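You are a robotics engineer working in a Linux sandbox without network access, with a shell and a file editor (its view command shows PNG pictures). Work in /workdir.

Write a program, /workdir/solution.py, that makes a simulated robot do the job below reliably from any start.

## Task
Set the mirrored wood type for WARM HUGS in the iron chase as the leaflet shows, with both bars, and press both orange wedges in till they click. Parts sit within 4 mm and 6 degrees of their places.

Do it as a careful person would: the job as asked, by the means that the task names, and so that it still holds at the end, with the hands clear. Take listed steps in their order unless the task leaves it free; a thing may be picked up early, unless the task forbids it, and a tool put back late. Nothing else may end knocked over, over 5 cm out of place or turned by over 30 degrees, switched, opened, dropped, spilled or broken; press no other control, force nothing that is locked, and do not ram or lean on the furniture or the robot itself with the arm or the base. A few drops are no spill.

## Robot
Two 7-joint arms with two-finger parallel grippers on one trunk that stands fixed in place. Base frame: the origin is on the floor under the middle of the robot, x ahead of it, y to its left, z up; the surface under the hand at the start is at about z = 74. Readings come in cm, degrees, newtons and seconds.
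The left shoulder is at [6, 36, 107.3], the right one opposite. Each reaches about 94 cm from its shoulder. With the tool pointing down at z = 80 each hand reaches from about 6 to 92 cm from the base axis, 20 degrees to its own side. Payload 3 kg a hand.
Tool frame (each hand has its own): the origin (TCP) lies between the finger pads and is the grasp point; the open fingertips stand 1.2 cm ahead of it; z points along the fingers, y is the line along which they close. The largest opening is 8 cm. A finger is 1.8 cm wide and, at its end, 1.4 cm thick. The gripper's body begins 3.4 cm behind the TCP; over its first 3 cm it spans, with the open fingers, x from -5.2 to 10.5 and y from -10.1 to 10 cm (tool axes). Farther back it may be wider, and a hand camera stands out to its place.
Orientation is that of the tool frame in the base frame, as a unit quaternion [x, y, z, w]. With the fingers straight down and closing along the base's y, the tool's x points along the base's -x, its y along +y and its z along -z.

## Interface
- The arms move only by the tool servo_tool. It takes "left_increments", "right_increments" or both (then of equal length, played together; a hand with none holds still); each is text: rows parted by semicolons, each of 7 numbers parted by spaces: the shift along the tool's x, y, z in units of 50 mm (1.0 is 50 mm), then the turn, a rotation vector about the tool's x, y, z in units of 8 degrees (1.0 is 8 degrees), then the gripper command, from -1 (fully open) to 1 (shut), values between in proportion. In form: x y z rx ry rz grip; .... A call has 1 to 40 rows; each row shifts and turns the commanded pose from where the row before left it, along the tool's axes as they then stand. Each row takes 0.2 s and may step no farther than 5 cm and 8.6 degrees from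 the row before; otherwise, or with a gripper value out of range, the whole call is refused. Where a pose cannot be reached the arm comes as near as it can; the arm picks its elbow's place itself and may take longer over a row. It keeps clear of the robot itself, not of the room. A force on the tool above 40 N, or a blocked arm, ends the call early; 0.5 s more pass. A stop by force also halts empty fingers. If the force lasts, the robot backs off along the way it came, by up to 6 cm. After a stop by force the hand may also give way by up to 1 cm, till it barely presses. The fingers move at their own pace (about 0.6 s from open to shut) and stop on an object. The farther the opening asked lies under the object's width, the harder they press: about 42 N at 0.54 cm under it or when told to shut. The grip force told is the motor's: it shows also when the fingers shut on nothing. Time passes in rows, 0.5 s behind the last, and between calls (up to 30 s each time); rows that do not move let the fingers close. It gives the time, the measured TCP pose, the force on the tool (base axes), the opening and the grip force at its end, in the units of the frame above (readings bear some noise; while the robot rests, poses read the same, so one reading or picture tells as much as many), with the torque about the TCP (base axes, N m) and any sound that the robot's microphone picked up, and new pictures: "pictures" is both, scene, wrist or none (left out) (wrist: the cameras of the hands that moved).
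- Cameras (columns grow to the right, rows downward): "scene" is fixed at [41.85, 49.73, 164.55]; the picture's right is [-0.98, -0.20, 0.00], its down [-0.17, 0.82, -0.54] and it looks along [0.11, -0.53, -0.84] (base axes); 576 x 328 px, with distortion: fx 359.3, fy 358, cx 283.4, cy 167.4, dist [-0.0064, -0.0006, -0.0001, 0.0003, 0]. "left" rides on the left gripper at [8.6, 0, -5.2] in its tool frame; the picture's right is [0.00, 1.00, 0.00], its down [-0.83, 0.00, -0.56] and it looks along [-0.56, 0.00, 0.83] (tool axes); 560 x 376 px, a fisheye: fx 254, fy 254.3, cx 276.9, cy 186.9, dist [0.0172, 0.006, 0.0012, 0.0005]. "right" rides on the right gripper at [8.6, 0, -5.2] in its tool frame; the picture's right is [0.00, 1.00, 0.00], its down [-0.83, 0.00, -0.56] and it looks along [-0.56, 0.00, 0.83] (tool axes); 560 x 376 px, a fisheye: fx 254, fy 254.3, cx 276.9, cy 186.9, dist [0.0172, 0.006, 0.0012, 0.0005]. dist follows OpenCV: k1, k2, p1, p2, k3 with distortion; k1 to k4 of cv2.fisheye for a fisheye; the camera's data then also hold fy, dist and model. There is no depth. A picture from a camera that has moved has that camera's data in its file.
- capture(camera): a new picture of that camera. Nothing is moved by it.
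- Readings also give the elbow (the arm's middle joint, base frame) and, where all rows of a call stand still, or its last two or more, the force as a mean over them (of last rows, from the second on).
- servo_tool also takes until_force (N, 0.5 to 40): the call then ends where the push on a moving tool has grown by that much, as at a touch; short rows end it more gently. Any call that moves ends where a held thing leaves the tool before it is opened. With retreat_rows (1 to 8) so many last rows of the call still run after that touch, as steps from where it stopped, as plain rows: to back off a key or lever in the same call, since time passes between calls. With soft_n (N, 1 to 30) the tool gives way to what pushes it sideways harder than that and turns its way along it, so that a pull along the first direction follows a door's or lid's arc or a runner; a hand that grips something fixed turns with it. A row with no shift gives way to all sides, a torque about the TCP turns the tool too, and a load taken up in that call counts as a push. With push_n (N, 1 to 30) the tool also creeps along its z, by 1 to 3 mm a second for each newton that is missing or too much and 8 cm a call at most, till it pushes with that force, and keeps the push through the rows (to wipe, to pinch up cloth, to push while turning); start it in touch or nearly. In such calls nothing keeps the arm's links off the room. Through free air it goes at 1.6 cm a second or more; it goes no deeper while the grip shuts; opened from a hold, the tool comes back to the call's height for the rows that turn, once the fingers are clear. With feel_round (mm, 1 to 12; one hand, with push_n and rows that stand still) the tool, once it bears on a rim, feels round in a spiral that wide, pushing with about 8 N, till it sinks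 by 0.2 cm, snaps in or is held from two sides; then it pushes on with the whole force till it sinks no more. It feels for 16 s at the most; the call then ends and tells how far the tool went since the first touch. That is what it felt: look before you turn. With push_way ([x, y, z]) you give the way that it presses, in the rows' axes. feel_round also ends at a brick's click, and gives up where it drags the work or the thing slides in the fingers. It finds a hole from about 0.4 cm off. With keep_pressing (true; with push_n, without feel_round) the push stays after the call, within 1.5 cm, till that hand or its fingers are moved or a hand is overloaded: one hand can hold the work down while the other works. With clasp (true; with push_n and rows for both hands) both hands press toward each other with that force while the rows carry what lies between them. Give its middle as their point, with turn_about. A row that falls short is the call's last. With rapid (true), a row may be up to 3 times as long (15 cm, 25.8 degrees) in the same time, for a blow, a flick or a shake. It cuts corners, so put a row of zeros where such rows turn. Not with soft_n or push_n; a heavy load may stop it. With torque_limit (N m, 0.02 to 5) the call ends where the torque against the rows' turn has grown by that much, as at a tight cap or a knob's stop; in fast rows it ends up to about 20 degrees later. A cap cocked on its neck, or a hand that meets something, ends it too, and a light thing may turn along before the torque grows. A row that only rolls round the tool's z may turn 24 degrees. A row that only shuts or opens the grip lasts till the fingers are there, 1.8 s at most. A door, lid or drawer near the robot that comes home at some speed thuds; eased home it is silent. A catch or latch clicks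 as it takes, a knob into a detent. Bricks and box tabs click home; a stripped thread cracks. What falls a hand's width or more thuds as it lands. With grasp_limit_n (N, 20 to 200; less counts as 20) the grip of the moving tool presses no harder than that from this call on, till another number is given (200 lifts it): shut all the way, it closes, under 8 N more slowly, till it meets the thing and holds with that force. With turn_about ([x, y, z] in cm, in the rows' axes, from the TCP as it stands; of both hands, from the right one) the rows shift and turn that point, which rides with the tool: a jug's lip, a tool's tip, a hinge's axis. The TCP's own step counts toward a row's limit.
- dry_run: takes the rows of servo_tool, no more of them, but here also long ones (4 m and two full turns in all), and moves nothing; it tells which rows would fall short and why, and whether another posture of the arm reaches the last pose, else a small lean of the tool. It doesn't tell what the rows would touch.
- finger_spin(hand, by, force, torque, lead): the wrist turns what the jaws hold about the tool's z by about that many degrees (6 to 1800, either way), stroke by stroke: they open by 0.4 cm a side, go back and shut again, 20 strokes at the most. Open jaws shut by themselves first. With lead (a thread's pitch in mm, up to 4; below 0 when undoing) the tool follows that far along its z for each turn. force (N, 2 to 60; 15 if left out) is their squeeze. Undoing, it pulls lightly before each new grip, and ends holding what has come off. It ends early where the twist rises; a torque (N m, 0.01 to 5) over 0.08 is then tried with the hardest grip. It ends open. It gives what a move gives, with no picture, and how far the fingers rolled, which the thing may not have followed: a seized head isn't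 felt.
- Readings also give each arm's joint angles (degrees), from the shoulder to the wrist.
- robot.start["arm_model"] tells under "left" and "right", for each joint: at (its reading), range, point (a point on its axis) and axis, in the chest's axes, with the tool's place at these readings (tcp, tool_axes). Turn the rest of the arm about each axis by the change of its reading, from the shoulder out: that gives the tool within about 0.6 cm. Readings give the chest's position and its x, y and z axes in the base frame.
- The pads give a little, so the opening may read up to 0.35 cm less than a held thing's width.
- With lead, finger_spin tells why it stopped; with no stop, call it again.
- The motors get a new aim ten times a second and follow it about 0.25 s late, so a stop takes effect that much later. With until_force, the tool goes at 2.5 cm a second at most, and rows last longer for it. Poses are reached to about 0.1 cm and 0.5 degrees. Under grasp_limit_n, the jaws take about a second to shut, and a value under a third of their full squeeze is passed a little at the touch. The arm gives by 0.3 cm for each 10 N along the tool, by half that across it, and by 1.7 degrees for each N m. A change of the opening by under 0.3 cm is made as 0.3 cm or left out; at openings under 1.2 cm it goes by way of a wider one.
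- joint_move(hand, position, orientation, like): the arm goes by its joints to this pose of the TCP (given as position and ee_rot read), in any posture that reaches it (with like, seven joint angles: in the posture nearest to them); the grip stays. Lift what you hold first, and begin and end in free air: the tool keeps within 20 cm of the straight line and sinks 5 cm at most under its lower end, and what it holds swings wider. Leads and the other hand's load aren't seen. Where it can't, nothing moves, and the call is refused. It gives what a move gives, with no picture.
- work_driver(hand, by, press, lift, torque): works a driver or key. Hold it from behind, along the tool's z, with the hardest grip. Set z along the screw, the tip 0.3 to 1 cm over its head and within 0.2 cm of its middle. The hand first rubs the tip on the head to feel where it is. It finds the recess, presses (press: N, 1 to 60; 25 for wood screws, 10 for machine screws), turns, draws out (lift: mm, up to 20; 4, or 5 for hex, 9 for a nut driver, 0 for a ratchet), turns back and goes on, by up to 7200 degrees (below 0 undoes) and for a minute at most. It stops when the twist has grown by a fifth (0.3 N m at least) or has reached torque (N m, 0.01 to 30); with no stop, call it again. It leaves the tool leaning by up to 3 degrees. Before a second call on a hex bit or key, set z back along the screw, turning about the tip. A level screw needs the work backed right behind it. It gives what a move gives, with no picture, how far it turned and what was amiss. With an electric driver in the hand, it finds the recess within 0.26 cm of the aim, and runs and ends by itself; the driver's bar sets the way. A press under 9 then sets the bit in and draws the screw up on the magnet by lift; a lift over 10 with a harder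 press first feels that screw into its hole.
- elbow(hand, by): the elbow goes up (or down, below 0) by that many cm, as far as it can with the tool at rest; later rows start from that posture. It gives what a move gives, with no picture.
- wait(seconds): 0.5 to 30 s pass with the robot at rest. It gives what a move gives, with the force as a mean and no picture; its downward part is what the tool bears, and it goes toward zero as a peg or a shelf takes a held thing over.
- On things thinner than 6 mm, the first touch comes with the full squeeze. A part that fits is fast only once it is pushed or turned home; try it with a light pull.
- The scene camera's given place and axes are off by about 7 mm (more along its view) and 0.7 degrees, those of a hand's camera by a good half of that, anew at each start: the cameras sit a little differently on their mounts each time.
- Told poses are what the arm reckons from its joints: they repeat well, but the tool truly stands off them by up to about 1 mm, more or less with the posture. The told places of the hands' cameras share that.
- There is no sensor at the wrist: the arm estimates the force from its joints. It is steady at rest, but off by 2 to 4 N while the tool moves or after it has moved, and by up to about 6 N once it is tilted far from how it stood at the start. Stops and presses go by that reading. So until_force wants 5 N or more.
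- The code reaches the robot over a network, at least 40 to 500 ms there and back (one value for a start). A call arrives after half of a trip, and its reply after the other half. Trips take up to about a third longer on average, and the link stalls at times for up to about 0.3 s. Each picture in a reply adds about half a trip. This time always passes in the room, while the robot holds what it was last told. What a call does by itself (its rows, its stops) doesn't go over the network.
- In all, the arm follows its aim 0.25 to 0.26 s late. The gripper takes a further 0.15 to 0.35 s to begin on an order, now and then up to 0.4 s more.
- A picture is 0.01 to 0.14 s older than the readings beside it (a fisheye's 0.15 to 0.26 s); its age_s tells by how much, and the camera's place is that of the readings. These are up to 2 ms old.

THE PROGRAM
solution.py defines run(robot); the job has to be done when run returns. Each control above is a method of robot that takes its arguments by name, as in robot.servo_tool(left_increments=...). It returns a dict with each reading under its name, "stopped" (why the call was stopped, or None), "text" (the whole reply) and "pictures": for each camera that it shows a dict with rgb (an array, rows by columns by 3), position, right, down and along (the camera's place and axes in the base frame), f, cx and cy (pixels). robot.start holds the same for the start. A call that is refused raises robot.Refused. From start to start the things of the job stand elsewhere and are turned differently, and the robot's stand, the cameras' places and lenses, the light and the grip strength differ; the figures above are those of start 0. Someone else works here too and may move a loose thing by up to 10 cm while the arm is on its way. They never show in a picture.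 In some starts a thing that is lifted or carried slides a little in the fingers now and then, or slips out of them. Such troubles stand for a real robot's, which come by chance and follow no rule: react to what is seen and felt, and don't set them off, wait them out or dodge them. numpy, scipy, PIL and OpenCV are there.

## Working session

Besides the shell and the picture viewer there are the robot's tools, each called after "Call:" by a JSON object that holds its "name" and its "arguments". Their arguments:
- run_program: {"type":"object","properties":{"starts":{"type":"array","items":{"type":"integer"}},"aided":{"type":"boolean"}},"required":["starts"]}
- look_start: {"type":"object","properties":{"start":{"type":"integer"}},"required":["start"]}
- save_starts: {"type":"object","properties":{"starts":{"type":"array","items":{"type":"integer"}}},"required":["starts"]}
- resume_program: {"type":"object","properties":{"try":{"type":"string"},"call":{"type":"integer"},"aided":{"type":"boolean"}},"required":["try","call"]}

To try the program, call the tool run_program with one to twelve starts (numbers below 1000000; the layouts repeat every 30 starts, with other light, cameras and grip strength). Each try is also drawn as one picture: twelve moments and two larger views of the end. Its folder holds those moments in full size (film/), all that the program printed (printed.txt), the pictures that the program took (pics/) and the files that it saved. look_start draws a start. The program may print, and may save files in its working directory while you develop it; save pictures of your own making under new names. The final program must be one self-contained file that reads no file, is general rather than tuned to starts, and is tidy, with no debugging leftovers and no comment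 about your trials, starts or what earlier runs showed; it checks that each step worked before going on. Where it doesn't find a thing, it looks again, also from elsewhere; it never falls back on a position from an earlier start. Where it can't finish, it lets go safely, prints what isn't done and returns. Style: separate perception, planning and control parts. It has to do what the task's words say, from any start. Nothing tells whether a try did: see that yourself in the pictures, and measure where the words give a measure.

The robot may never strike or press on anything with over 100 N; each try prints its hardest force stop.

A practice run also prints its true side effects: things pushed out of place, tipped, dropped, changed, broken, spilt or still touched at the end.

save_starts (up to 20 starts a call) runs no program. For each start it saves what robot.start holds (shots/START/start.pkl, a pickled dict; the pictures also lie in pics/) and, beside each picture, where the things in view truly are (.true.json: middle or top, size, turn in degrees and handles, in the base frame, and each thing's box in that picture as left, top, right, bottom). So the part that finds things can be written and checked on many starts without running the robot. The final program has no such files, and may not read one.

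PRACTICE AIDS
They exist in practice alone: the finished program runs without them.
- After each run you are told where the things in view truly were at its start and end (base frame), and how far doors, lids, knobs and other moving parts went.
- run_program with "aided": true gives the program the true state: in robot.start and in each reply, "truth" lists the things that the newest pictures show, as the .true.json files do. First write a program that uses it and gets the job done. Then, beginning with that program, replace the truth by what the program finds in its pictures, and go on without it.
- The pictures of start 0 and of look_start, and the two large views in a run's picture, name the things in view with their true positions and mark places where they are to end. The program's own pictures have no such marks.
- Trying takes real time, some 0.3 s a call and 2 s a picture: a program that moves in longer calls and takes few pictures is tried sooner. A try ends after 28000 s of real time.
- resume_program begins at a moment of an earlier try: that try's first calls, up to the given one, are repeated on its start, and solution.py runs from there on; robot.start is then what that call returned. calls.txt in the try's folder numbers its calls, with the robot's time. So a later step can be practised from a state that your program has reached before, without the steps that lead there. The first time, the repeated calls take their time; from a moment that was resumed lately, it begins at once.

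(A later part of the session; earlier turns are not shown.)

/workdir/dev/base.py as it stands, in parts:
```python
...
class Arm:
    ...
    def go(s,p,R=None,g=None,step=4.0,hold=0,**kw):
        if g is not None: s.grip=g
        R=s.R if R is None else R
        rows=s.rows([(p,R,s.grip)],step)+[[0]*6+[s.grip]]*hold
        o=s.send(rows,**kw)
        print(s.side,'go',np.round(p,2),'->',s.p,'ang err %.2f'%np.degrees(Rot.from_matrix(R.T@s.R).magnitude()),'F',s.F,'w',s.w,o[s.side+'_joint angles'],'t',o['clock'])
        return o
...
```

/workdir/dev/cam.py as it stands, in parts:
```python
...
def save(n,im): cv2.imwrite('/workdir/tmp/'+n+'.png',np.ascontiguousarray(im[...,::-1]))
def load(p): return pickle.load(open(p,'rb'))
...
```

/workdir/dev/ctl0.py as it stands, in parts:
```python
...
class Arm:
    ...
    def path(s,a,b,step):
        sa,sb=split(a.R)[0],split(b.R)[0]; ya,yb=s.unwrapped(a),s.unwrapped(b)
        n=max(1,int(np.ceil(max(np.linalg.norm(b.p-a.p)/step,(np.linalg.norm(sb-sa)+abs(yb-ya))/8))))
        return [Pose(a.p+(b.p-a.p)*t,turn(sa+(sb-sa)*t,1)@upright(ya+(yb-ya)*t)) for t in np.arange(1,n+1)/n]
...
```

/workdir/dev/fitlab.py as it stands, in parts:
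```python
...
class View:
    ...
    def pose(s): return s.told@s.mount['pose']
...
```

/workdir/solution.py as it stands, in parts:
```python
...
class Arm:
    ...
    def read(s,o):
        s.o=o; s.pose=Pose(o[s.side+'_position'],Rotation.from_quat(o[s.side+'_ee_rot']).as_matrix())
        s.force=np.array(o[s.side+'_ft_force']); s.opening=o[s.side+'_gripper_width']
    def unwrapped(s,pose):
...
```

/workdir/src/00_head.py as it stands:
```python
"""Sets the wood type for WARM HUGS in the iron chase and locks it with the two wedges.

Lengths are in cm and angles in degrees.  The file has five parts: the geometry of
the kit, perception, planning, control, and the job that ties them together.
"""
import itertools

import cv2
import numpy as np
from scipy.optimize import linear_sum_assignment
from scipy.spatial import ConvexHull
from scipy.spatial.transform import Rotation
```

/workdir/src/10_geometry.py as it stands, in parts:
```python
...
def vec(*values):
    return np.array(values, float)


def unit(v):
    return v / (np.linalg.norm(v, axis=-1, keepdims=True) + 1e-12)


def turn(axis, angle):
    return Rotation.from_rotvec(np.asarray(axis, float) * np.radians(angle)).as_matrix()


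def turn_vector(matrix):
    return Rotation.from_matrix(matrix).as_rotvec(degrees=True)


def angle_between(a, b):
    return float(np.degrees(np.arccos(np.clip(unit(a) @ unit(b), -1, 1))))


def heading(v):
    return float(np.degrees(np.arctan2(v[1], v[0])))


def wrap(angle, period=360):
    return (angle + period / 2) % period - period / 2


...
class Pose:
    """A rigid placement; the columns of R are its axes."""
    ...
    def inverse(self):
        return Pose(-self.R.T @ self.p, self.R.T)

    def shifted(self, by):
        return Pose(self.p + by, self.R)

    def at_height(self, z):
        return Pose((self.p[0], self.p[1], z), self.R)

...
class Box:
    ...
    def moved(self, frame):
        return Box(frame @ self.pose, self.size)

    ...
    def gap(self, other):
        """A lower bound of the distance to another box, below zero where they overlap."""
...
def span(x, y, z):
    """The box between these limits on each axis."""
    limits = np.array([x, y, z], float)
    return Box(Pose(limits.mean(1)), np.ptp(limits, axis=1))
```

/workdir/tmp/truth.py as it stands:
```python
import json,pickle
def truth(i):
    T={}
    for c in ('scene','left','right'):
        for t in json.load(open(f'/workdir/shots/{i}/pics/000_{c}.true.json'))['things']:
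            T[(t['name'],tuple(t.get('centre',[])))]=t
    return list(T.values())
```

```bash
cd /workdir && cat src/00_head.py src/10_geometry.py dev/ctl0.py > solution.py && cat >> solution.py <<'EOF'
def run(robot):
    def go(dz,**kw):
        o=robot.servo_tool(left_increments='0 0 %.4f 0 0 0 1'%(dz/5),**kw)
        print(round(dz,2),o['left_position'],o['left_ft_force'],o['stopped'],o.get('heard'))
        return o
    def show():
        o=robot.capture(camera='left'); print([(t['name'][:6],t['centre'],t['yaw'],t['tilt'],t['foot_top_z']) for t in o['truth'] if 'wedge' in t['name'] or 'stick' in t['name']])
    go(2.6)
    for extra in (0,3,9):
        n=0
        for k in range(16):
            o=go(.1); n+=1
            if o.get('heard'): break
        for k in range(extra): go(.1); n+=1
        print(robot.wait(seconds=1).get('heard'))
        for k in range(n): go(-.1)
        go(-1); print(robot.wait(seconds=2).get('heard')); show(); go(1)
    go(-3,pictures='wrist')
EOF
```

```text
(no output)
```

Call:
{"name": "resume_program", "arguments": {"try": "008_start3", "call": 261, "aided": true}}

```text
start 3: the program ran to its end; ended at 473 s after 115 calls; force stops 1, the hardest at 45 N; side effects: none; picture: runs/010_start3/film.png
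truly, at the start (base frame, cm): letter w block middle [72.5, -15.6, 75.8], turned 43.0 degrees; letter a block middle [82.0, 32.8, 75.2], turned 140.0 degrees; letter r block middle [47.8, -22.3, 75.8], turned 110.0 degrees; letter m block middle [54.6, 37.8, 75.8], turned 73.0 degrees; heart block middle [68.3, 36.6, 75.8], turned -71.0 degrees; brown reglet bar middle [50.5, 25.9, 75.4], turned -131.0 degrees; fir block middle [64.9, -31.7, 75.8], turned -175.0 degrees; letter h block middle [78.2, 38.6, 75.8], turned 103.0 degrees; letter u block middle [76.7, 15.7, 75.8], turned -91.0 degrees; letter g block middle [71.5, 20.3, 75.8], turned 109.0 degrees; letter s block middle [76.7, -22.0, 75.8], turned 174.0 degrees; snowflake block middle [44.9, 16.0, 75.8], turned -121.0 degrees; blue foot stick middle [47.7, -6.4, 75.4], turned -107.0 degrees; orange quoin wedge middle [59.8, 37.1, 75.3], turned -131.0 degrees; orange quoin wedge middle [64.9, -23.7, 75.3], turned -124.0 degrees; iron chase middle [65.3, 3.0, 75.4], turned -90.0 degrees
truly, at the end (base frame, cm): letter w block middle [69.4, -2.7, 76.2], turned -90.0 degrees; letter a block middle [69.3, 0.9, 76.2], turned -90.0 degrees; letter r block middle [69.3, 3.7, 76.2], turned -90.0 degrees; letter m block middle [69.3, 6.8, 76.2], turned -90.0 degrees; heart block middle [69.3, 9.7, 76.2], turned -90.0 degrees; brown reglet bar middle [66.9, 2.9, 75.8], turned -90.0 degrees; fir block middle [64.5, -3.7, 76.2], turned -90.0 degrees; letter h block middle [64.5, -1.2, 76.2], turned -90.0 degrees; letter u block middle [64.5, 1.5, 76.2], turned -90.0 degrees; letter g block middle [64.5, 4.1, 76.2], turned -90.0 degrees; letter s block middle [64.5, 6.5, 76.2], turned -90.0 degrees; snowflake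 block middle [64.5, 9.1, 76.2], turned -90.0 degrees; blue foot stick middle [62.1, 2.9, 75.8], turned -90.0 degrees; orange quoin wedge middle [60.7, 7.1, 76.0], turned 91.0 degrees; orange quoin wedge middle [64.9, -23.7, 75.3], turned -124.0 degrees; green project board middle [60.8, 3.0, 74.3], turned -90.0 degrees
 -2.4, 0.7] None None
0.1 [60.8, 7.2, 78.95] [-1.1, -1.8, -0.2] None None
0.1 [60.75, 7.11, 78.83] [-0.7, -1.4, 1.1] None None
0.1 [60.77, 7.11, 78.74] [-0.4, -2.1, 0.3] None None
0.1 [60.83, 7.2, 78.62] [-0.7, -3.1, 0.7] None None
0.1 [60.83, 7.17, 78.58] [-1.3, -1.1, 0.3] None None
0.1 [60.8, 7.17, 78.49] [-1.5, -2.4, -0.7] None None
0.1 [60.8, 7.16, 78.4] [-1.6, -0.8, -0.2] None None
0.1 [60.81, 7.16, 78.3] [-1.6, -1.8, 0.3] None None
0.1 [60.82, 7.17, 78.25] [-1.7, -1.4, 2.7] None None
0.1 [60.82, 7.17, 78.25] [-2.3, -0.9, 5.7] None None
0.1 [60.82, 7.17, 78.25] [-2.9, -0.3, 8.0] None None
0.1 [60.82, 7.16, 78.25] [-3.6, 0.3, 10.3] None None
0.1 [60.83, 7.16, 78.25] [-4.0, 0.7, 12.4] None None
0.1 [60.83, 7.15, 78.25] [-5.1, 1.5, 15.0] None None
0.1 [60.84, 7.15, 78.25] [-5.3, 1.8, 16.8] None None
None
-0.1 [60.85, 7.14, 78.25] [-2.0, -0.1, 14.0] None None
-0.1 [60.85, 7.14, 78.25] [-1.6, -0.6, 12.0] None None
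-0.1 [60.85, 7.14, 78.25] [-1.0, -1.1, 9.7] None None
-0.1 [60.85, 7.14, 78.25] [-0.4, -1.6, 7.6] None None
-0.1 [60.85, 7.13, 78.25] [-2.5, -0.8, 6.0] None None
-0.1 [60.82, 7.15, 78.25] [-1.9, -1.2, 3.9] None None
-0.1 [60.82, 7.16, 78.25] [-1.4, -1.5, 1.3] None None
-0.1 [60.81, 7.16, 78.35] [-2.1, -2.5, 0.5] None None
-0.1 [60.81, 7.14, 78.45] [-1.8, -3.0, 0.5] None None
-0.1 [60.82, 7.15, 78.56] [-1.1, -3.5, 0.4] None None
-0.1 [60.81, 7.16, 78.65] [-1.4, -2.5, 0.4] None None
-0.1 [60.8, 7.15, 78.74] [0.3, -3.0, 1.0] None None
-0.1 [60.79, 7.18, 78.87] [-1.2, -1.5, 0.4] None None
-0.1 [60.82, 7.17, 78.95] [-0.5, -0.3, 0.4] None None
-0.1 [60.82, 7.18, 79.06] [-0.6, -1.1, 0.4] None None
-0.1 [60.82, 7.17, 79.17] [-0.6, -1.2, 0.1] None None
-0.1 [60.81, 7.18, 79.27] [-0.2, -1.7, -0.6] None None
-0.1 [60.82, 7.17, 79.37] [-0.9, -2.4, 0.6] None None
-0.1 [60.82, 7.19, 79.48] [-0.5, -2.2, 1.2] None None
-0.1 [60.81, 7.18, 79.56] [-0.5, -1.7, -0.7] None None
-0.1 [60.83, 7.2, 79.66] [-0.6, -2.1, -2.0] None None
-0.1 [60.81, 7.19, 79.76] [-1.0, -1.5, -0.4] None None
-0.1 [60.82, 7.21, 79.88] [-1.1, -1.1, 0.1] None None
-0.1 [60.82, 7.19, 79.99] [-1.1, -1.1, 0.0] None None
-0.1 [60.78, 7.19, 80.08] [-1.5, -1.0, -0.7] None None
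-1 [60.79, 7.21, 81.04] [1.3, -1.7, 0.9] None None
None
[('blue f', [62.1, 2.9, 75.8], -90.0, 0, [75.0, 76.7]), ('orange', [60.7, 7.1, 76.0], 91.0, 0, [75.0, 77.0]), ('orange', [64.9, -23.7, 75.3], -124.0, 90, [74.6, 76.0])]
1 [60.77, 7.12, 80.08] [-0.2, -1.1, 0.5] None None
-3 [60.77, 7.17, 83.03] [-0.5, -0.2, 0.6] None None
```

```bash
cd /workdir && cat runs/010_start3/printed.txt | cut -c1-300 | head -130
```

```text
2.6 [60.61, 7.23, 78.28] [-1.2, -1.6, 0.5] None None
0.1 [60.63, 7.21, 78.24] [-1.4, -1.2, 2.7] None None
0.1 [60.63, 7.21, 78.24] [-2.1, -0.6, 4.8] None None
0.1 [60.63, 7.21, 78.24] [-2.9, 0.1, 7.1] None None
0.1 [60.64, 7.21, 78.24] [-3.5, 0.5, 9.3] None None
0.1 [60.64, 7.21, 78.24] [-4.3, 1.0, 11.4] None snap
None
-0.1 [60.64, 7.21, 78.25] [-0.9, 0.4, 9.1] None None
-0.1 [60.65, 7.21, 78.25] [-2.2, 0.5, 7.1] None None
-0.1 [60.65, 7.21, 78.25] [-2.2, -0.1, 5.0] None None
-0.1 [60.62, 7.23, 78.25] [0.1, -1.6, 2.3] None None
-0.1 [60.62, 7.23, 78.25] [-0.5, -1.3, 0.2] None None
-1 [60.6, 7.27, 79.26] [-0.5, -1.1, 1.3] None None
None
[('blue f', [62.1, 3.0, 75.8], -90.0, 0, [75.0, 76.7]), ('orange', [60.6, 7.2, 76.0], 91.0, 0, [75.0, 77.0]), ('orange', [64.9, -23.7, 75.3], -124.0, 90, [74.6, 76.0])]
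1 [60.63, 7.23, 78.27] [-1.3, -1.8, 0.4] None None
0.1 [60.63, 7.25, 78.24] [-1.9, -1.3, 2.5] None None
0.1 [60.63, 7.25, 78.24] [-2.4, -0.8, 4.6] None None
0.1 [60.64, 7.25, 78.24] [-3.2, -0.2, 6.9] None None
0.1 [60.65, 7.25, 78.24] [-3.7, 0.3, 9.2] None None
0.1 [60.66, 7.24, 78.24] [-4.6, 0.9, 11.6] None None
0.1 [60.67, 7.24, 78.24] [-4.7, 1.3, 13.6] None None
0.1 [60.68, 7.23, 78.24] [-5.8, 2.0, 15.9] None None
0.1 [60.68, 7.23, 78.24] [-3.7, 1.0, 17.4] None None
0.1 [60.69, 7.19, 78.23] [-4.0, 1.6, 19.6] None None
0.1 [60.69, 7.18, 78.23] [-4.8, 2.1, 21.7] None None
0.1 [60.7, 7.18, 78.23] [-5.2, 2.7, 23.9] None None
0.1 [60.71, 7.17, 78.23] [-6.0, 3.3, 26.2] None None
0.1 [60.71, 7.17, 78.23] [-6.7, 3.9, 28.5] None None
0.1 [60.71, 7.16, 78.23] [-7.3, 4.4, 30.7] None None
0.1 [60.72, 7.16, 78.23] [-7.9, 4.9, 32.9] None None
0.1 [60.72, 7.15, 78.23] [-8.5, 5.4, 35.1] None None
0.1 [60.73, 7.15, 78.23] [-9.3, 6.0, 37.2] None None
0.1 [60.73, 7.14, 78.23] [-9.9, 6.7, 39.7] None None
0.1 [60.86, 7.11, 78.24] [-1.4, -4.2, 5.5] stopped in row 1 (left hand): the force on the tool passed its limit at 45 N (the readings are from after the stop); the commanded pose is now the measured one None
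None
-0.1 [60.79, 7.15, 78.24] [-0.2, -2.6, 1.2] None None
-0.1 [60.77, 7.15, 78.33] [-0.8, -3.8, -0.1] None None
-0.1 [60.8, 7.16, 78.43] [-0.4, -2.8, 0.0] None None
-0.1 [60.78, 7.16, 78.53] [-0.6, -3.3, -0.3] None None
-0.1 [60.8, 7.17, 78.65] [0.3, -3.2, -0.7] None None
-0.1 [60.78, 7.18, 78.76] [0.0, -2.7, -1.5] None None
-0.1 [60.78, 7.17, 78.86] [-1.2, -2.4, -0.4] None None
-0.1 [60.79, 7.19, 78.95] [-0.6, -2.5, -0.6] None None
-0.1 [60.79, 7.19, 79.05] [-0.4, -1.3, 0.1] None None
-0.1 [60.77, 7.17, 79.18] [0.6, -1.6, 0.5] None None
-0.1 [60.8, 7.19, 79.27] [-0.2, -1.2, -0.1] None None
-0.1 [60.79, 7.17, 79.34] [-0.5, -2.4, -0.3] None None
-0.1 [60.78, 7.2, 79.44] [-1.3, -2.4, 0.4] None None
-0.1 [60.81, 7.19, 79.56] [-1.5, -2.3, 0.8] None None
-0.1 [60.8, 7.19, 79.67] [-0.8, -1.5, -0.1] None None
-0.1 [60.79, 7.2, 79.77] [-1.0, -2.4, 0.7] None None
-0.1 [60.8, 7.21, 79.87] [-0.2, -1.4, 1.2] None None
-0.1 [60.79, 7.23, 79.99] [-0.2, -2.3, -0.4] None None
-0.1 [60.79, 7.21, 80.06] [-2.0, -1.5, 0.0] None None
-1 [60.76, 7.17, 81.02] [-1.9, -1.8, 1.3] None None
None
[('blue f', [62.1, 2.9, 75.8], -90.0, 0, [75.0, 76.7]), ('orange', [60.7, 7.1, 76.0], 91.0, 0, [75.0, 77.0]), ('orange', [64.9, -23.7, 75.3], -124.0, 90, [74.6, 76.0])]
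1 [60.74, 7.1, 80.11] [-1.4, -0.2, 0.8] None None
0.1 [60.77, 7.12, 79.98] [-1.9, -0.3, 0.4] None None
0.1 [60.79, 7.13, 79.86] [-1.7, -0.1, -0.9] None None
0.1 [60.78, 7.12, 79.78] [-1.4, -0.2, 0.2] None None
0.1 [60.76, 7.12, 79.66] [-1.4, -1.5, 0.5] None None
0.1 [60.76, 7.11, 79.56] [-1.1, -1.9, -0.7] None None
0.1 [60.75, 7.14, 79.46] [-1.3, -2.0, -0.6] None None
0.1 [60.76, 7.14, 79.37] [-1.9, -0.4, 0.4] None None
0.1 [60.81, 7.2, 79.24] [-2.6, -2.1, 1.3] None None
0.1 [60.77, 7.11, 79.15] [-0.4, -1.8, 1.1] None None
0.1 [60.78, 7.11, 79.04] [-1.5, -2.4, 0.7] None None
0.1 [60.8, 7.2, 78.95] [-1.1, -1.8, -0.2] None None
0.1 [60.75, 7.11, 78.83] [-0.7, -1.4, 1.1] None None
0.1 [60.77, 7.11, 78.74] [-0.4, -2.1, 0.3] None None
0.1 [60.83, 7.2, 78.62] [-0.7, -3.1, 0.7] None None
0.1 [60.83, 7.17, 78.58] [-1.3, -1.1, 0.3] None None
0.1 [60.8, 7.17, 78.49] [-1.5, -2.4, -0.7] None None
0.1 [60.8, 7.16, 78.4] [-1.6, -0.8, -0.2] None None
0.1 [60.81, 7.16, 78.3] [-1.6, -1.8, 0.3] None None
0.1 [60.82, 7.17, 78.25] [-1.7, -1.4, 2.7] None None
0.1 [60.82, 7.17, 78.25] [-2.3, -0.9, 5.7] None None
0.1 [60.82, 7.17, 78.25] [-2.9, -0.3, 8.0] None None
0.1 [60.82, 7.16, 78.25] [-3.6, 0.3, 10.3] None None
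0.1 [60.83, 7.16, 78.25] [-4.0, 0.7, 12.4] None None
0.1 [60.83, 7.15, 78.25] [-5.1, 1.5, 15.0] None None
0.1 [60.84, 7.15, 78.25] [-5.3, 1.8, 16.8] None None
None
-0.1 [60.85, 7.14, 78.25] [-2.0, -0.1, 14.0] None None
-0.1 [60.85, 7.14, 78.25] [-1.6, -0.6, 12.0] None None
-0.1 [60.85, 7.14, 78.25] [-1.0, -1.1, 9.7] None None
-0.1 [60.85, 7.14, 78.25] [-0.4, -1.6, 7.6] None None
-0.1 [60.85, 7.13, 78.25] [-2.5, -0.8, 6.0] None None
-0.1 [60.82, 7.15, 78.25] [-1.9, -1.2, 3.9] None None
-0.1 [60.82, 7.16, 78.25] [-1.4, -1.5, 1.3] None None
-0.1 [60.81, 7.16, 78.35] [-2.1, -2.5, 0.5] None None
-0.1 [60.81, 7.14, 78.45] [-1.8, -3.0, 0.5] None None
-0.1 [60.82, 7.15, 78.56] [-1.1, -3.5, 0.4] None None
-0.1 [60.81, 7.16, 78.65] [-1.4, -2.5, 0.4] None None
-0.1 [60.8, 7.15, 78.74] [0.3, -3.0, 1.0] None None
-0.1 [60.79, 7.18, 78.87] [-1.2, -1.5, 0.4] None None
-0.1 [60.82, 7.17, 78.95] [-0.5, -0.3, 0.4] None None
-0.1 [60.82, 7.18, 79.06] [-0.6, -1.1, 0.4] None None
-0.1 [60.82, 7.17, 79.17] [-0.6, -1.2, 0.1] None None
-0.1 [60.81, 7.18, 79.27] [-0.2, -1.7, -0.6] None None
-0.1 [60.82, 7.17, 79.37] [-0.9, -2.4, 0.6] None None
-0.1 [60.82, 7.19, 79.48] [-0.5, -2.2, 1.2] None None
-0.1 [60.81, 7.18, 79.56] [-0.5, -1.7, -0.7] None None
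-0.1 [60.83, 7.2, 79.66] [-0.6, -2.1, -2.0] None None
-0.1 [60.81, 7.19, 79.76] [-1.0, -1.5, -0.4] None None
-0.1 [60.82, 7.21, 79.88] [-1.1, -1.1, 0.1] None None
-0.1 [60.82, 7.19, 79.99] [-1.1, -1.1, 0.0] None None
-0.1 [60.78, 7.19, 80.08] [-1.5, -1.0, -0.7] None None
-1 [60.79, 7.21, 81.04] [1.3, -1.7, 0.9] None None
None
[('blue f', [62.1, 2.9, 75.8], -90.0, 0, [75.0, 76.7]), ('orange', [60.7, 7.1, 76.0], 91.0, 0, [75.0, 77.0]), ('orange', [64.9, -23.7, 75.3], -124.0, 90, [74.6, 76.0])]
1 [60.77, 7.12, 80.08] [-0.2, -1.1, 0.5] None None
-3 [60.77, 7.17, 83.03] [-0.5, -0.2, 0.6] None None
```

```bash
cd /workdir && cat > tmp/t1.py <<'EOF'
import sys,pickle,numpy as np; sys.path.insert(0,'tmp'); sys.path.insert(0,'dev')
from truth import truth
from cam import *
for i in range(30):
    T=truth(i); s=pickle.load(open(f'shots/{i}/start.pkl','rb'))
    o=[(t['name'][:8],t.get('centre'),t.get('yaw')) for t in T if not any(k in t['name'] for k in ('block','wedge','reglet','stick'))]
    print(i,s['left_position'],s['right_position'],o)
for i in range(30):
    for t in truth(i):
        if 'leaf' in t['name']: print(t); break
    else: continue
    break
print(pickle.load(open('shots/0/start.pkl','rb'))['arm_model']['left'])
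ims=[load(f'runs/004_start1/top{k}.pkl')[0]['rgb'] for k in range(3)]+[load(f'runs/004_start1/leaf{k}.pkl')[0]['rgb'] for k in (0,1,2)]
save('a',np.vstack([np.hstack(ims[:3]),np.hstack(ims[3:])]))
EOF
python3 tmp/t1.py
```

```text
0 [48.08, 6.59, 100.47] [46.36, -26.61, 105.31] [('green pr', [55.8, -2.0, 74.3], -90.0)]
1 [55.88, 22.06, 107.57] [51.89, -23.81, 101.77] [('iron cha', [60.3, 8.0, 75.4], -90.0)]
2 [46.71, 28.54, 103.24] [50.44, -13.78, 102.9] [('green pr', [60.8, 8.0, 74.3], -90.0)]
3 [49.81, 17.88, 106.82] [62.13, -18.61, 102.04] [('iron cha', [65.3, 3.0, 75.4], -90.0)]
4 [59.4, 21.01, 101.36] [64.87, -24.45, 107.69] [('iron cha', [60.3, 3.0, 75.4], -90.0)]
5 [56.69, 26.62, 98.92] [58.6, -29.95, 106.47] [('green pr', [60.8, -2.0, 74.3], -90.0)]
6 [52.21, 29.18, 104.44] [50.23, -15.55, 99.77] [('green pr', [55.8, -2.0, 74.3], -90.0)]
7 [48.1, 33.92, 105.05] [61.46, -14.36, 103.45] [('iron cha', [60.3, 8.0, 75.4], -90.0)]
8 [56.4, 28.36, 107.89] [55.32, -23.59, 101.07] [('iron cha', [65.3, 8.0, 75.4], -90.0)]
9 [42.99, 29.13, 102.43] [65.31, -22.25, 98.78] [('letterpr', [88.2, -1.2, 87.3], -89.0)]
10 [48.13, 20.21, 103.06] [54.28, -31.02, 101.99] [('green pr', [55.8, -2.0, 74.3], -90.0)]
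11 [60.84, 28.31, 107.81] [60.93, -13.39, 104.4] [('green pr', [65.8, 13.0, 74.3], -90.0)]
12 [51.84, 16.83, 99.83] [60.53, -31.75, 107.07] [('iron cha', [55.3, 3.0, 75.4], -90.0)]
13 [51.48, 17.1, 108.67] [54.93, -24.78, 102.17] [('green pr', [60.8, 3.0, 74.3], -90.0)]
14 [50.65, 28.83, 101.3] [60.39, -12.21, 107.18] [('iron cha', [55.3, 8.0, 75.4], -90.0)]
15 [49.35, 26.79, 104.68] [61.26, -24.27, 104.86] [('iron cha', [55.3, 8.0, 75.4], -90.0)]
16 [52.94, 16.15, 100.88] [47.98, -28.15, 107.21] [('iron cha', [50.3, -2.0, 75.4], -90.0)]
17 [60.74, 19.75, 106.2] [58.43, -22.81, 98.66] [('letterpr', [82.6, 7.7, 87.3], -87.0)]
18 [55.35, 33.65, 107.12] [55.88, -23.81, 105.18] [('iron cha', [55.3, 8.0, 75.4], -90.0)]
19 [62.2, 24.5, 107.68] [50.64, -24.13, 108.3] [('iron cha', [65.3, 3.0, 75.4], -90.0)]
20 [50.05, 30.33, 102.76] [63.83, -21.01, 101.67] [('iron cha', [55.3, 8.0, 75.4], -90.0)]
21 [55.39, 27.49, 105.57] [59.32, -23.8, 99.83] [('iron cha', [60.3, -2.0, 75.4], -90.0)]
22 [56.57, 33.34, 102.9] [61.07, -18.23, 103.53] [('green pr', [65.8, 8.0, 74.3], -90.0)]
23 [40.85, 34.35, 106.04] [56.03, -14.86, 102.44] [('iron cha', [60.3, 13.0, 75.4], -90.0)]
24 [56.8, 23.12, 101.47] [50.59, -17.48, 107.57] [('letterpr', [77.3, 10.1, 87.3], -84.0)]
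25 [56.48, 25.99, 102.33] [47.96, -18.68, 107.8] [('iron cha', [60.3, 3.0, 75.4], -90.0)]
26 [64.82, 24.48, 108.11] [56.48, -27.5, 107.32] [('iron cha', [60.3, -2.0, 75.4], -90.0)]
27 [52.47, 26.11, 100.14] [64.94, -24.86, 104.34] [('green pr', [60.8, 8.0, 74.3], -90.0)]
28 [51.18, 29.35, 100.46] [52.1, -15.78, 104.38] [('green pr', [60.8, -2.0, 74.3], -90.0)]
29 [65.94, 16.65, 101.06] [46.6, -25.35, 107.42] [('iron cha', [65.3, -2.0, 75.4], -90.0)]
{'name': 'letterpress leaflet', 'centre': [88.2, -1.2, 87.3], 'size': [42.0, 19.3, 26.5], 'yaw': -89.0, 'tilt': 0, 'foot_top_z': [74.0, 100.5], 'box': [278, 193, 544, 382]}
{'at': [25.72, -1.28, 9.18, 130.49, 0.34, 50.73, 34.73], 'range': [[-164.0, 164.0], [-99.0, 99.0], [-164.0, 164.0], [6.0, 174.0], [-164.0, 164.0], [-33.0, 179.0], [-209.0, 119.0]], 'point': [[6.0, 36.0, 0.0], [6.0, 36.0, 0.0], [5.37, 36.31, 31.59], [12.13, 31.59, 31.77], [40.84, 11.64, 13.88], [40.84, 11.64, 13.88], [48.08, 6.62, 3.18]], 'axis': [[0.0, 0.0, -1.0], [0.434, 0.9009, 0.0], [0.0201, -0.0097, -0.9998], [0.5721, 0.8202, 0.0036], [-0.6366, 0.4413, 0.6324], [0.569, 0.8224, -0.0011], [0.0001, 0.0013, 1.0]], 'slides': [False, False, False, False, False, False, False], 'tcp': [48.08, 6.6, -6.82], 'tool_axes': [[-1.0, -0.0009, 0.0001], [-0.0009, 1.0, -0.0013], [-0.0001, -0.0013, -1.0]]}
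```

View /workdir/tmp/a.png

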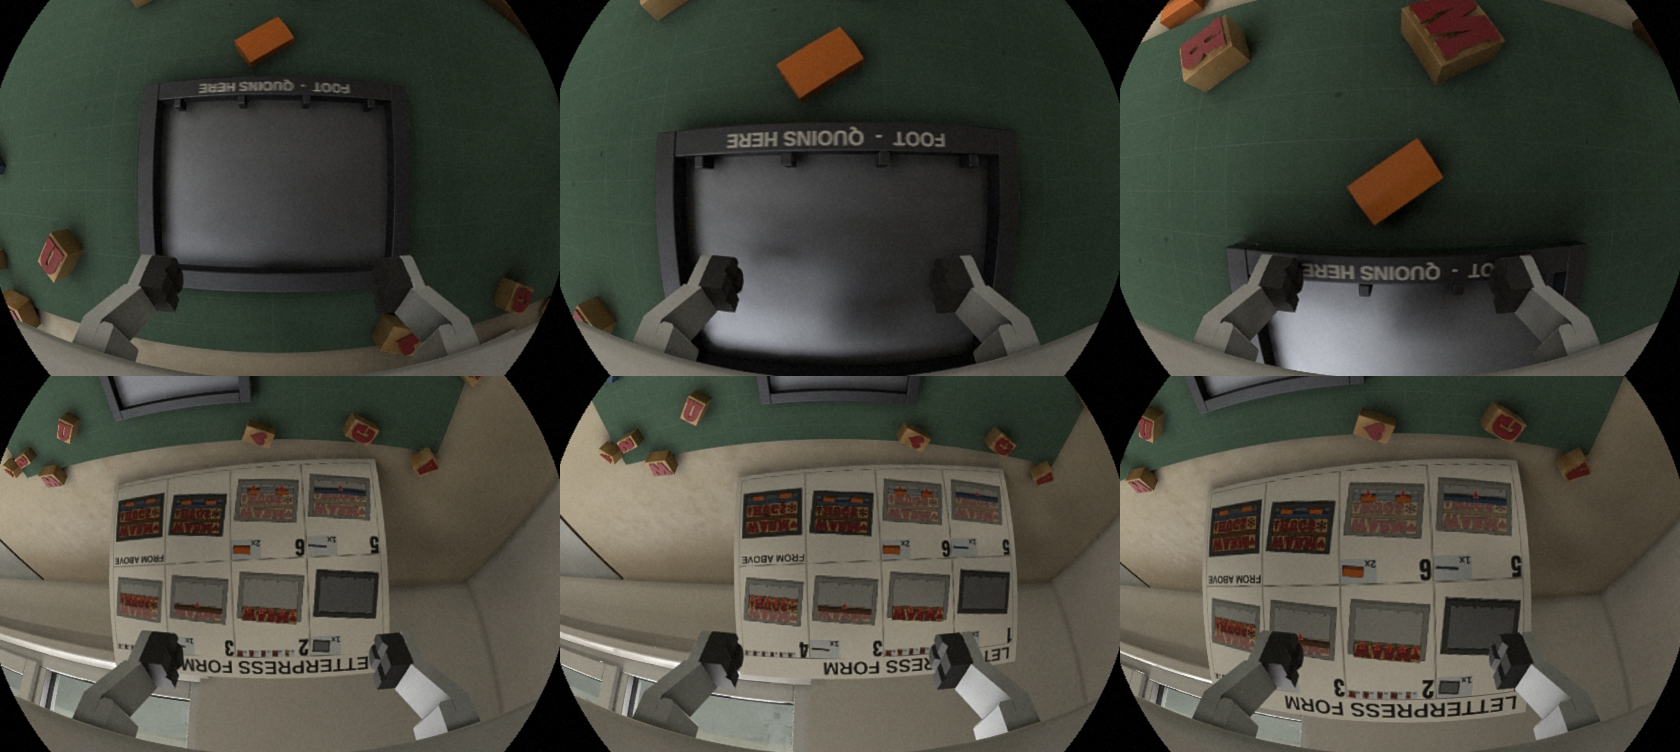

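```bash
cd /workdir && cat > dev/collect.py <<'EOF'
import pickle
DOWN = np.diag([-1.0, 1.0, -1.0])
def upright(yaw): return turn(Z,yaw)@DOWN
def split(R):
    axis=np.cross(-Z,R[:,2]); swing=unit(axis)*angle_between(-Z,R[:,2])
    return swing, heading(-(turn(swing,1).T@R)[:,0])
HAND=[span((-2.3,2.3),(-10.2,10.2),(-11,-3.4)),span((2.3,11),(-2.5,2.5),(-11,-4.8)),span((-6,6),(-6,6),(-28,-4.5)),span((-1.2,1.2),(-6.8,6.8),(-3.4,1.2))]
class Arm:
    def __init__(s,robot,side):
        s.robot,s.side=robot,side; s.sign=1 if side=='left' else -1; s.asked=8.0
        s.read(robot.start); s.aim=s.pose; s.doubt=0.02**2; s.n=0
    def read(s,o):
        s.o=o; s.pose=Pose(o[s.side+'_position'],Rotation.from_quat(o[s.side+'_ee_rot']).as_matrix())
        s.force=np.array(o[s.side+'_ft_force']); s.opening=o[s.side+'_gripper_width']
    def unwrapped(s,pose):
        mid=heading(pose.p-vec(6,36*s.sign,0))-45*s.sign
        return mid+wrap(split(pose.R)[1]-mid)
    def path(s,a,b,step):
        sa,sb=split(a.R)[0],split(b.R)[0]; ya,yb=s.unwrapped(a),s.unwrapped(b)
        n=max(1,int(np.ceil(max(np.linalg.norm(b.p-a.p)/step,(np.linalg.norm(sb-sa)+abs(yb-ya))/8.4))))
        return [Pose(a.p+(b.p-a.p)*t,turn(sa+(sb-sa)*t,1)@upright(ya+(yb-ya)*t)) for t in np.arange(1,n+1)/n]
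    def text(s,poses):
        rows=[]
        for a,b in zip(poses,poses[1:]):
            d=a.inverse()@b; rows.append(' '.join('%.6f'%v for v in (*d.p/5,*turn_vector(d.R)/8,1-s.asked/4)))
        return '; '.join(rows)
    def poses(s,way,step=4.5):
        poses=[s.aim]
        for w in way: poses+=s.path(poses[-1],w,step)
        return poses
    def move(s,*way,step=4.5,hold=0,tag='',shot=None,**kw):
        poses=s.poses(way,step); poses+=[poses[-1]]*hold
        for i in range(0,len(poses)-1,40):
            part=poses[i:i+41]
            if shot and i+41>=len(poses): kw['pictures']='wrist'
            o=s.robot.servo_tool(**{s.side+'_increments':s.text(part)},**kw); s.read(o)
            s.aim=part[-1]; off=s.pose.p-s.aim.p
            if o['stopped'] or np.linalg.norm(off)>.8:
                s.aim=s.pose; s.doubt=.05**2; print('   ',[l[:200] for l in o['text'].split('\n') if 'short' in l or 'stopped' in l]); break
            s.doubt+=(.002*np.linalg.norm(part[-1].p-part[0].p))**2
            g=s.doubt/(s.doubt+.045**2); s.doubt*=1-g; s.aim=s.aim.shifted(g*off)
        print(s.side[0],tag or shot,o['clock'],poses[-1].p.round(2),(s.pose.p-poses[-1].p).round(2),turn_vector(s.pose.R@poses[-1].R.T).round(1),'F',s.force,o[s.side+'_joint angles'])
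        if shot and s.side in o['pictures']:
            pickle.dump((o['pictures'][s.side],s.pose.p,s.pose.R,o.get('truth'),s.opening),open(shot+'_'+s.side+'.pkl','wb'))
            for t in o['truth']: T[t['name']+(str(t['centre']) if 'wedge' in t['name'] else '')]=t
        return o
T={}
def run(robot):
    A={1:Arm(robot,'left'),-1:Arm(robot,'right')}
    def park(a): a.move(a.aim.at_height(max(92,a.aim.p[2])),Pose((40,42*a.sign,100),upright(-20*a.sign)),tag='park')
    for k,(x,y,z) in enumerate(((40,22,98),(60,22,103),(64,42,98))):
        for a in A.values(): a.move(Pose((x,3+y*a.sign,z),upright(0)),hold=2,shot=f'survey{k}')
    pickle.dump(T,open('truth.pkl','wb'))
    L=T['letterpress leaflet']; C=vec(*T['iron chase']['centre'][:2],76.2)
    F=Pose((*L['centre'][:2],74),turn(Z,L['yaw']+90))@Pose((-9.65,0,0),turn(Y,31))
    leaf=Box(F@Pose((5,0,15.5)),(10,42,31)); print('leaflet',L,T['iron chase'])
    def clear(p,m=1.0): return all(b.moved(p).gap(leaf)>m for b in HAND)
    park(A[-1])
    for a in A.values():
        s=a.sign
        for k,(yaw,dx,dy,z,pitch) in enumerate(((0,0,0,11,0),(0,-5,0,9,-22),(-90,0,-7,11,0),(-90,0,0,5.5,0),(-90,2,7,9,0),(-90,0,0,17,0),(-165,0,0,10,0))):
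            R=upright(yaw*s); a.move(Pose(C+R@vec(-dx,dy*s,0)+z*Z,R@turn(Y,pitch)),hold=2,shot=f'cal{k}')
            if k==3:
                a.move(Pose(C+.5*Z,R)); a.move(Pose(C-.5*Z,R),step=.15,until_force=5,tag='touch'); a.move(Pose(C+4*Z,R))
        for n,t in list(T.items()):
            if not any(k in n for k in ('block','wedge','reglet','stick')) or (t['centre'][1]>3)!=(s>0): continue
            c=vec(*t['centre']); d=c-vec(6,36*s,c[2]); lean=np.clip((np.linalg.norm(d)-72)*3,0,30)
            opts=sorted([t['yaw']+k*90 for k in range(4)],key=lambda y:abs(wrap(y+30*s)))
            for yaw in opts+[0,-45*s,45*s]:
                g=Pose(c+vec(0,0,6.5),turn(unit(np.cross(d,Z)),lean)@upright(yaw))
                ways=[[a.aim.at_height(85),g.at_height(85),g],[Pose((min(a.aim.p[0],C[0]),a.aim.p[1],86),a.aim.R),Pose((min(g.p[0],C[0]),g.p[1],86),g.R),g]]
                ways=[w for w in ways if all(clear(p) for p in a.poses(w,2)[1:])]
                if ways: break
            else: print('no way',n); continue
            a.asked=5.0
            a.move(*ways[0],hold=2,shot='near_'+n.replace(' ','_'))
        a.move(Pose((min(a.aim.p[0],C[0]),a.aim.p[1],86),a.aim.R)); park(a)
EOF
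cat src/00_head.py src/10_geometry.py dev/collect.py > solution.py
```

```text
(no output)
```

Call:
{"name": "run_program", "arguments": {"starts": [0,2,4,5,9,11,16,17,22,24,25,29], "aided": true}}

```text
start 0: the program crashed; ended at 12 s after 6 calls; force stops 0; side effects: none; picture: runs/011_start0/film.png
truly, at the start (base frame, cm): letter w block middle [66.3, -24.0, 75.8], turned -86.0 degrees; letter a block middle [60.9, 17.8, 75.8], turned 177.0 degrees; letter r block middle [40.1, -25.6, 75.8], turned -43.0 degrees; letter m block middle [43.2, 0.2, 75.8], turned 117.0 degrees; heart block middle [71.1, 19.5, 75.8], turned 174.0 degrees; brown reglet bar middle [39.2, 12.5, 75.4], turned 105.0 degrees; fir block middle [53.4, -29.4, 75.8], turned -111.0 degrees; letter h block middle [52.0, 11.1, 75.8], turned 145.0 degrees; letter u block middle [70.3, -13.7, 75.8], turned 5.0 degrees; letter g block middle [74.6, 28.6, 75.5], turned 21.0 degrees; letter s block middle [78.8, -29.4, 75.2], turned -173.0 degrees; snowflake block middle [48.7, -14.6, 75.8], turned 88.0 degrees; blue foot stick middle [65.4, -36.4, 75.4], turned 173.0 degrees; orange quoin wedge middle [45.6, 27.5, 75.3], turned -119.0 degrees; orange quoin wedge middle [40.8, -5.5, 75.3], turned -151.0 degrees; green project board middle [55.8, -2.0, 74.3], turned -90.0 degrees
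truly, at the end (base frame, cm): letter w block middle [66.3, -24.0, 75.8], turned -86.0 degrees; letter a block middle [60.9, 17.8, 75.8], turned 177.0 degrees; letter r block middle [40.1, -25.6, 75.8], turned -43.0 degrees; letter m block middle [43.2, 0.2, 75.8], turned 117.0 degrees; heart block middle [71.1, 19.5, 75.8], turned 174.0 degrees; brown reglet bar middle [39.2, 12.5, 75.4], turned 105.0 degrees; fir block middle [53.4, -29.4, 75.8], turned -111.0 degrees; letter h block middle [52.0, 11.1, 75.8], turned 145.0 degrees; letter u block middle [70.3, -13.7, 75.8], turned 5.0 degrees; letter g block middle [74.6, 28.6, 75.5], turned 21.0 degrees; letter s block middle [78.8, -29.4, 75.2], turned -173.0 degrees; snowflake block middle [48.7, -14.6, 75.8], turned 88.0 degrees; blue foot stick middle [65.4, -36.4, 75.4], turned 173.0 degrees; orange quoin wedge middle [45.6, 27.5, 75.3], turned -119.0 degrees; orange quoin wedge middle [40.8, -5.5, 75.3], turned -151.0 degrees; iron chase middle [60.3, -2.0, 75.4], turned -90.0 degrees
l survey0 2.0 [40. 25. 98.] [-0.01  0.02  0.01] [-0.1  0.   0.1] F [ 0.7 -0.7  0.2] [18.2, -26.2, -0.3, 159.9, -0.1, 46.2, 18.0]
r survey0 3.6 [ 40. -19.  98.] [0.01 0.01 0.  ] [0. 0. 0.] F [ 1.1 -2.   0.6] [12.2, -22.3, 15.1, 156.0, 7.9, 45.8, 20.6]
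l survey1 5.6 [ 60.  25. 103.] [0.08 0.   0.04] [-0.1  0.   0. ] F [ 1.4  0.  -0.5] [15.1, 3.1, -3.6, 121.0, 0.3, 55.9, 11.3]
r survey1 7.6 [ 60. -19. 103.] [ 0.   -0.03 -0.06] [0. 0. 0.] F [ 0.4  0.4 -0.1] [6.0, 5.6, 11.7, 118.0, -1.4, 56.5, 18.4]
l survey2 9.7 [64. 45. 98.] [0.   0.04 0.  ] [-0.1 -0.   0.1] F [-0.2 -0.1  0.4] [2.5, 12.6, -11.9, 116.5, 3.4, 51.1, -11.1]
r survey2 11.7 [ 64. -39.  98.] [-0.03 -0.01  0.03] [0. 0. 0.] F [ 0.6 -0.2  0.3] [-5.4, 11.3, 2.5, 118.0, -0.6, 50.7, -2.6]
Traceback (most recent call last):
  File "solution.py", line 166, in run
    L=T['letterpress leaflet']; C=vec(*T['iron chase']['centre'][:2],76.2)
      ~^^^^^^^^^^^^^^^^^^^^^^^
KeyError: 'letterpress leaflet'

start 2: the program crashed; ended at 12 s after 6 calls; force stops 0; side effects: none; picture: runs/011_start2/film.png
truly, at the start (base frame, cm): letter w block middle [76.3, -12.5, 75.8], turned -98.0 degrees; letter a block middle [75.6, 40.2, 75.8], turned -161.0 degrees; letter r block middle [55.4, -6.4, 75.8], turned 153.0 degrees; letter m block middle [56.7, 41.9, 75.8], turned 63.0 degrees; heart block middle [76.1, 25.6, 75.8], turned 102.0 degrees; brown reglet bar middle [57.2, 22.4, 75.4], turned 168.0 degrees; fir block middle [65.2, -26.8, 75.8], turned 7.0 degrees; letter h block middle [49.7, 33.0, 75.8], turned -151.0 degrees; letter u block middle [73.7, -4.8, 75.8], turned 127.0 degrees; letter g block middle [76.7, 12.9, 75.8], turned 15.0 degrees; letter s block middle [66.4, -19.5, 75.8], turned 109.0 degrees; snowflake block middle [43.9, 8.6, 75.8], turned -126.0 degrees; blue foot stick middle [40.9, -3.2, 74.6], turned 81.0 degrees; orange quoin wedge middle [44.4, 20.1, 75.3], turned -178.0 degrees; orange quoin wedge middle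 [50.5, 7.3, 75.3], turned 131.0 degrees; green project board middle [60.8, 8.0, 74.3], turned -90.0 degrees
truly, at the end (base frame, cm): letter w block middle [76.3, -12.5, 75.8], turned -98.0 degrees; letter a block middle [75.6, 40.2, 75.8], turned -161.0 degrees; letter r block middle [55.4, -6.4, 75.8], turned 153.0 degrees; letter m block middle [56.7, 41.9, 75.8], turned 63.0 degrees; heart block middle [76.1, 25.6, 75.8], turned 102.0 degrees; brown reglet bar middle [57.2, 22.4, 75.4], turned 168.0 degrees; fir block middle [65.2, -26.8, 75.8], turned 7.0 degrees; letter h block middle [49.7, 33.0, 75.8], turned -151.0 degrees; letter u block middle [73.7, -4.8, 75.8], turned 127.0 degrees; letter g block middle [76.7, 12.9, 75.8], turned 15.0 degrees; letter s block middle [66.4, -19.5, 75.8], turned 109.0 degrees; snowflake block middle [43.9, 8.6, 75.8], turned -126.0 degrees; blue foot stick middle [40.9, -3.2, 74.6], turned 81.0 degrees; orange quoin wedge middle [44.4, 20.1, 75.3], turned -178.0 degrees; orange quoin wedge middle [50.5, 7.3, 75.3], turned 131.0 degrees; iron chase middle [65.3, 8.0, 75.4], turned -90.0 degrees
l survey0 1.6 [40. 25. 98.] [ 0.   -0.03  0.  ] [0.  0.  0.1] F [ 2.1  0.8 -1.1] [8.6, -26.4, 10.0, 159.8, 6.1, 46.5, 13.4]
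r survey0 3.4 [ 40. -19.  98.] [-0.07 -0.03 -0.06] [0. 0. 0.] F [ 4.3 -2.   0.3] [21.6, -21.7, 5.2, 156.2, 2.7, 45.4, 24.5]
l survey1 5.6 [ 60.  25. 103.] [ 0.04  0.02 -0.01] [0. 0. 0.] F [-0.2  0.7  0.6] [3.8, 3.1, 7.8, 121.1, -0.5, 55.9, 11.9]
r survey1 7.8 [ 60. -19. 103.] [-0.03 -0.03  0.04] [0.  0.  0.1] F [ 3.7 -3.7  1.5] [16.4, 5.4, 1.1, 118.1, -0.1, 56.5, 17.5]
l survey2 10.0 [64. 45. 98.] [-0.02  0.01 -0.06] [ 0.  0. -0.] F [ 1.7  0.  -1. ] [-7.5, 12.4, -1.4, 116.6, 0.4, 51.1, -9.0]
r survey2 12.2 [ 64. -39.  98.] [-0.06 -0.06  0.  ] [0.  0.  0.1] F [ 4.2 -1.8  1.7] [4.1, 11.4, -7.3, 118.0, 1.9, 50.6, -4.4]
Traceback (most recent call last):
  File "solution.py", line 166, in run
    L=T['letterpress leaflet']; C=vec(*T['iron chase']['centre'][:2],76.2)
      ~^^^^^^^^^^^^^^^^^^^^^^^
KeyError: 'letterpress leaflet'

start 4: the program crashed; ended at 15 s after 6 calls; force stops 0; side effects: none; picture: runs/011_start4/film.png
truly, at the start (base frame, cm): letter w block middle [74.6, -29.0, 75.6], turned 139.0 degrees; letter a block middle [76.2, 31.5, 75.2], turned 100.0 degrees; letter r block middle [60.1, -20.5, 75.8], turned 88.0 degrees; letter m block middle [49.5, 35.3, 75.8], turned 26.0 degrees; heart block middle [71.9, 14.9, 75.8], turned -22.0 degrees; brown reglet bar middle [43.4, 14.9, 75.4], turned -170.0 degrees; fir block middle [51.3, -27.2, 75.8], turned 146.0 degrees; letter h block middle [64.3, 39.6, 75.7], turned -17.0 degrees; letter u block middle [70.0, -12.5, 75.8], turned -174.0 degrees; letter g block middle [64.5, 28.6, 75.8], turned 114.0 degrees; letter s block middle [62.1, -27.2, 75.8], turned -37.0 degrees; snowflake block middle [42.0, 24.5, 75.8], turned 147.0 degrees; blue foot stick middle [41.4,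 -19.1, 75.4], turned -101.0 degrees; orange quoin wedge middle [45.6, 10.5, 75.3], turned -165.0 degrees; orange quoin wedge middle [56.4, -29.3, 75.3], turned -25.0 degrees; iron chase middle [60.3, 3.0, 75.4], turned -90.0 degrees
truly, at the end (base frame, cm): letter w block middle [74.6, -29.0, 75.6], turned 139.0 degrees; letter a block middle [76.2, 31.5, 75.2], turned 100.0 degrees; letter r block middle [60.1, -20.5, 75.8], turned 88.0 degrees; letter m block middle [49.5, 35.3, 75.8], turned 26.0 degrees; heart block middle [71.9, 14.9, 75.8], turned -22.0 degrees; brown reglet bar middle [43.4, 14.9, 75.4], turned -170.0 degrees; fir block middle [51.3, -27.2, 75.8], turned 146.0 degrees; letter h block middle [64.3, 39.6, 75.7], turned -17.0 degrees; letter u block middle [70.0, -12.5, 75.8], turned -174.0 degrees; letter g block middle [64.5, 28.6, 75.8], turned 114.0 degrees; letter s block middle [62.1, -27.2, 75.8], turned -37.0 degrees; snowflake block middle [42.0, 24.5, 75.8], turned 147.0 degrees; blue foot stick middle [41.4, -19.1, 75.4], turned -101.0 degrees; orange quoin wedge middle [45.6, 10.5, 75.3], turned -165.0 degrees; orange quoin wedge middle [56.4, -29.3, 75.3], turned -25.0 degrees
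l survey0 2.1 [40. 25. 98.] [ 0.   -0.02 -0.04] [ 0.1  0.1 -0.2] F [ 0.  -0.8 -1.2] [12.5, -26.1, 5.9, 159.8, 3.5, 46.3, 15.1]
r survey0 4.8 [ 40. -19.  98.] [-0.01 -0.06  0.05] [ 0.   0.  -0.1] F [ 1.1  1.  -1.4] [14.6, -22.2, 12.4, 156.0, 6.5, 45.9, 21.7]
l survey1 7.2 [ 60.  25. 103.] [ 0.07 -0.04  0.  ] [ 0.   0.1 -0.3] F [ 0.8  0.7 -0.1] [8.4, 3.2, 3.2, 120.9, -0.2, 56.0, 11.4]
r survey1 9.6 [ 60. -19. 103.] [ 0.03  0.06 -0.03] [ 0.   0.1 -0.1] F [-0.6 -1.6 -2. ] [8.8, 5.6, 8.9, 117.8, -1.0, 56.7, 18.3]
l survey2 11.9 [64. 45. 98.] [-0.06 -0.01  0.01] [-0.   0.1 -0.2] F [ 1.6 -0.7 -0.4] [-3.4, 12.4, -5.6, 116.6, 1.5, 51.2, -10.1]
r survey2 14.3 [ 64. -39.  98.] [ 0.05 -0.03 -0.05] [ 0.   0.  -0.1] F [-1.7  0.2  0.6] [-2.9, 11.5, -0.1, 117.8, 0.1, 50.7, -2.9]
Traceback (most recent call last):
  File "solution.py", line 166, in run
    L=T['letterpress leaflet']; C=vec(*T['iron chase']['centre'][:2],76.2)
      ~^^^^^^^^^^^^^^^^^^^^^^^
KeyError: 'letterpress leaflet'

start 5: the program crashed; ended at 14 s after 6 calls; force stops 0; side effects: none; picture: runs/011_start5/film.png
truly, at the start (base frame, cm): letter w block middle [88.8, -28.7, 75.2], turned 172.0 degrees; letter a block middle [77.9, 27.1, 75.8], turned -52.0 degrees; letter r block middle [55.8, -15.2, 75.8], turned -87.0 degrees; letter m block middle [63.0, 13.4, 75.8], turned -99.0 degrees; heart block middle [69.9, 17.9, 75.8], turned -54.0 degrees; brown reglet bar middle [45.9, 26.2, 75.4], turned 106.0 degrees; fir block middle [50.6, -26.6, 75.8], turned -16.0 degrees; letter h block middle [65.7, 29.0, 75.8], turned -32.0 degrees; letter u block middle [67.3, -26.0, 75.8], turned 17.0 degrees; letter g block middle [76.4, 19.3, 75.8], turned 88.0 degrees; letter s block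 middle [75.5, -5.1, 75.8], turned -119.0 degrees; snowflake block middle [58.5, 35.1, 75.6], turned 148.0 degrees; blue foot stick middle [47.6, 4.3, 75.4], turned 129.0 degrees; orange quoin wedge middle [56.1, 19.3, 75.3], turned -104.0 degrees; orange quoin wedge middle [57.0, -23.1, 75.3], turned 100.0 degrees; green project board middle [60.8, -2.0, 74.3], turned -90.0 degrees
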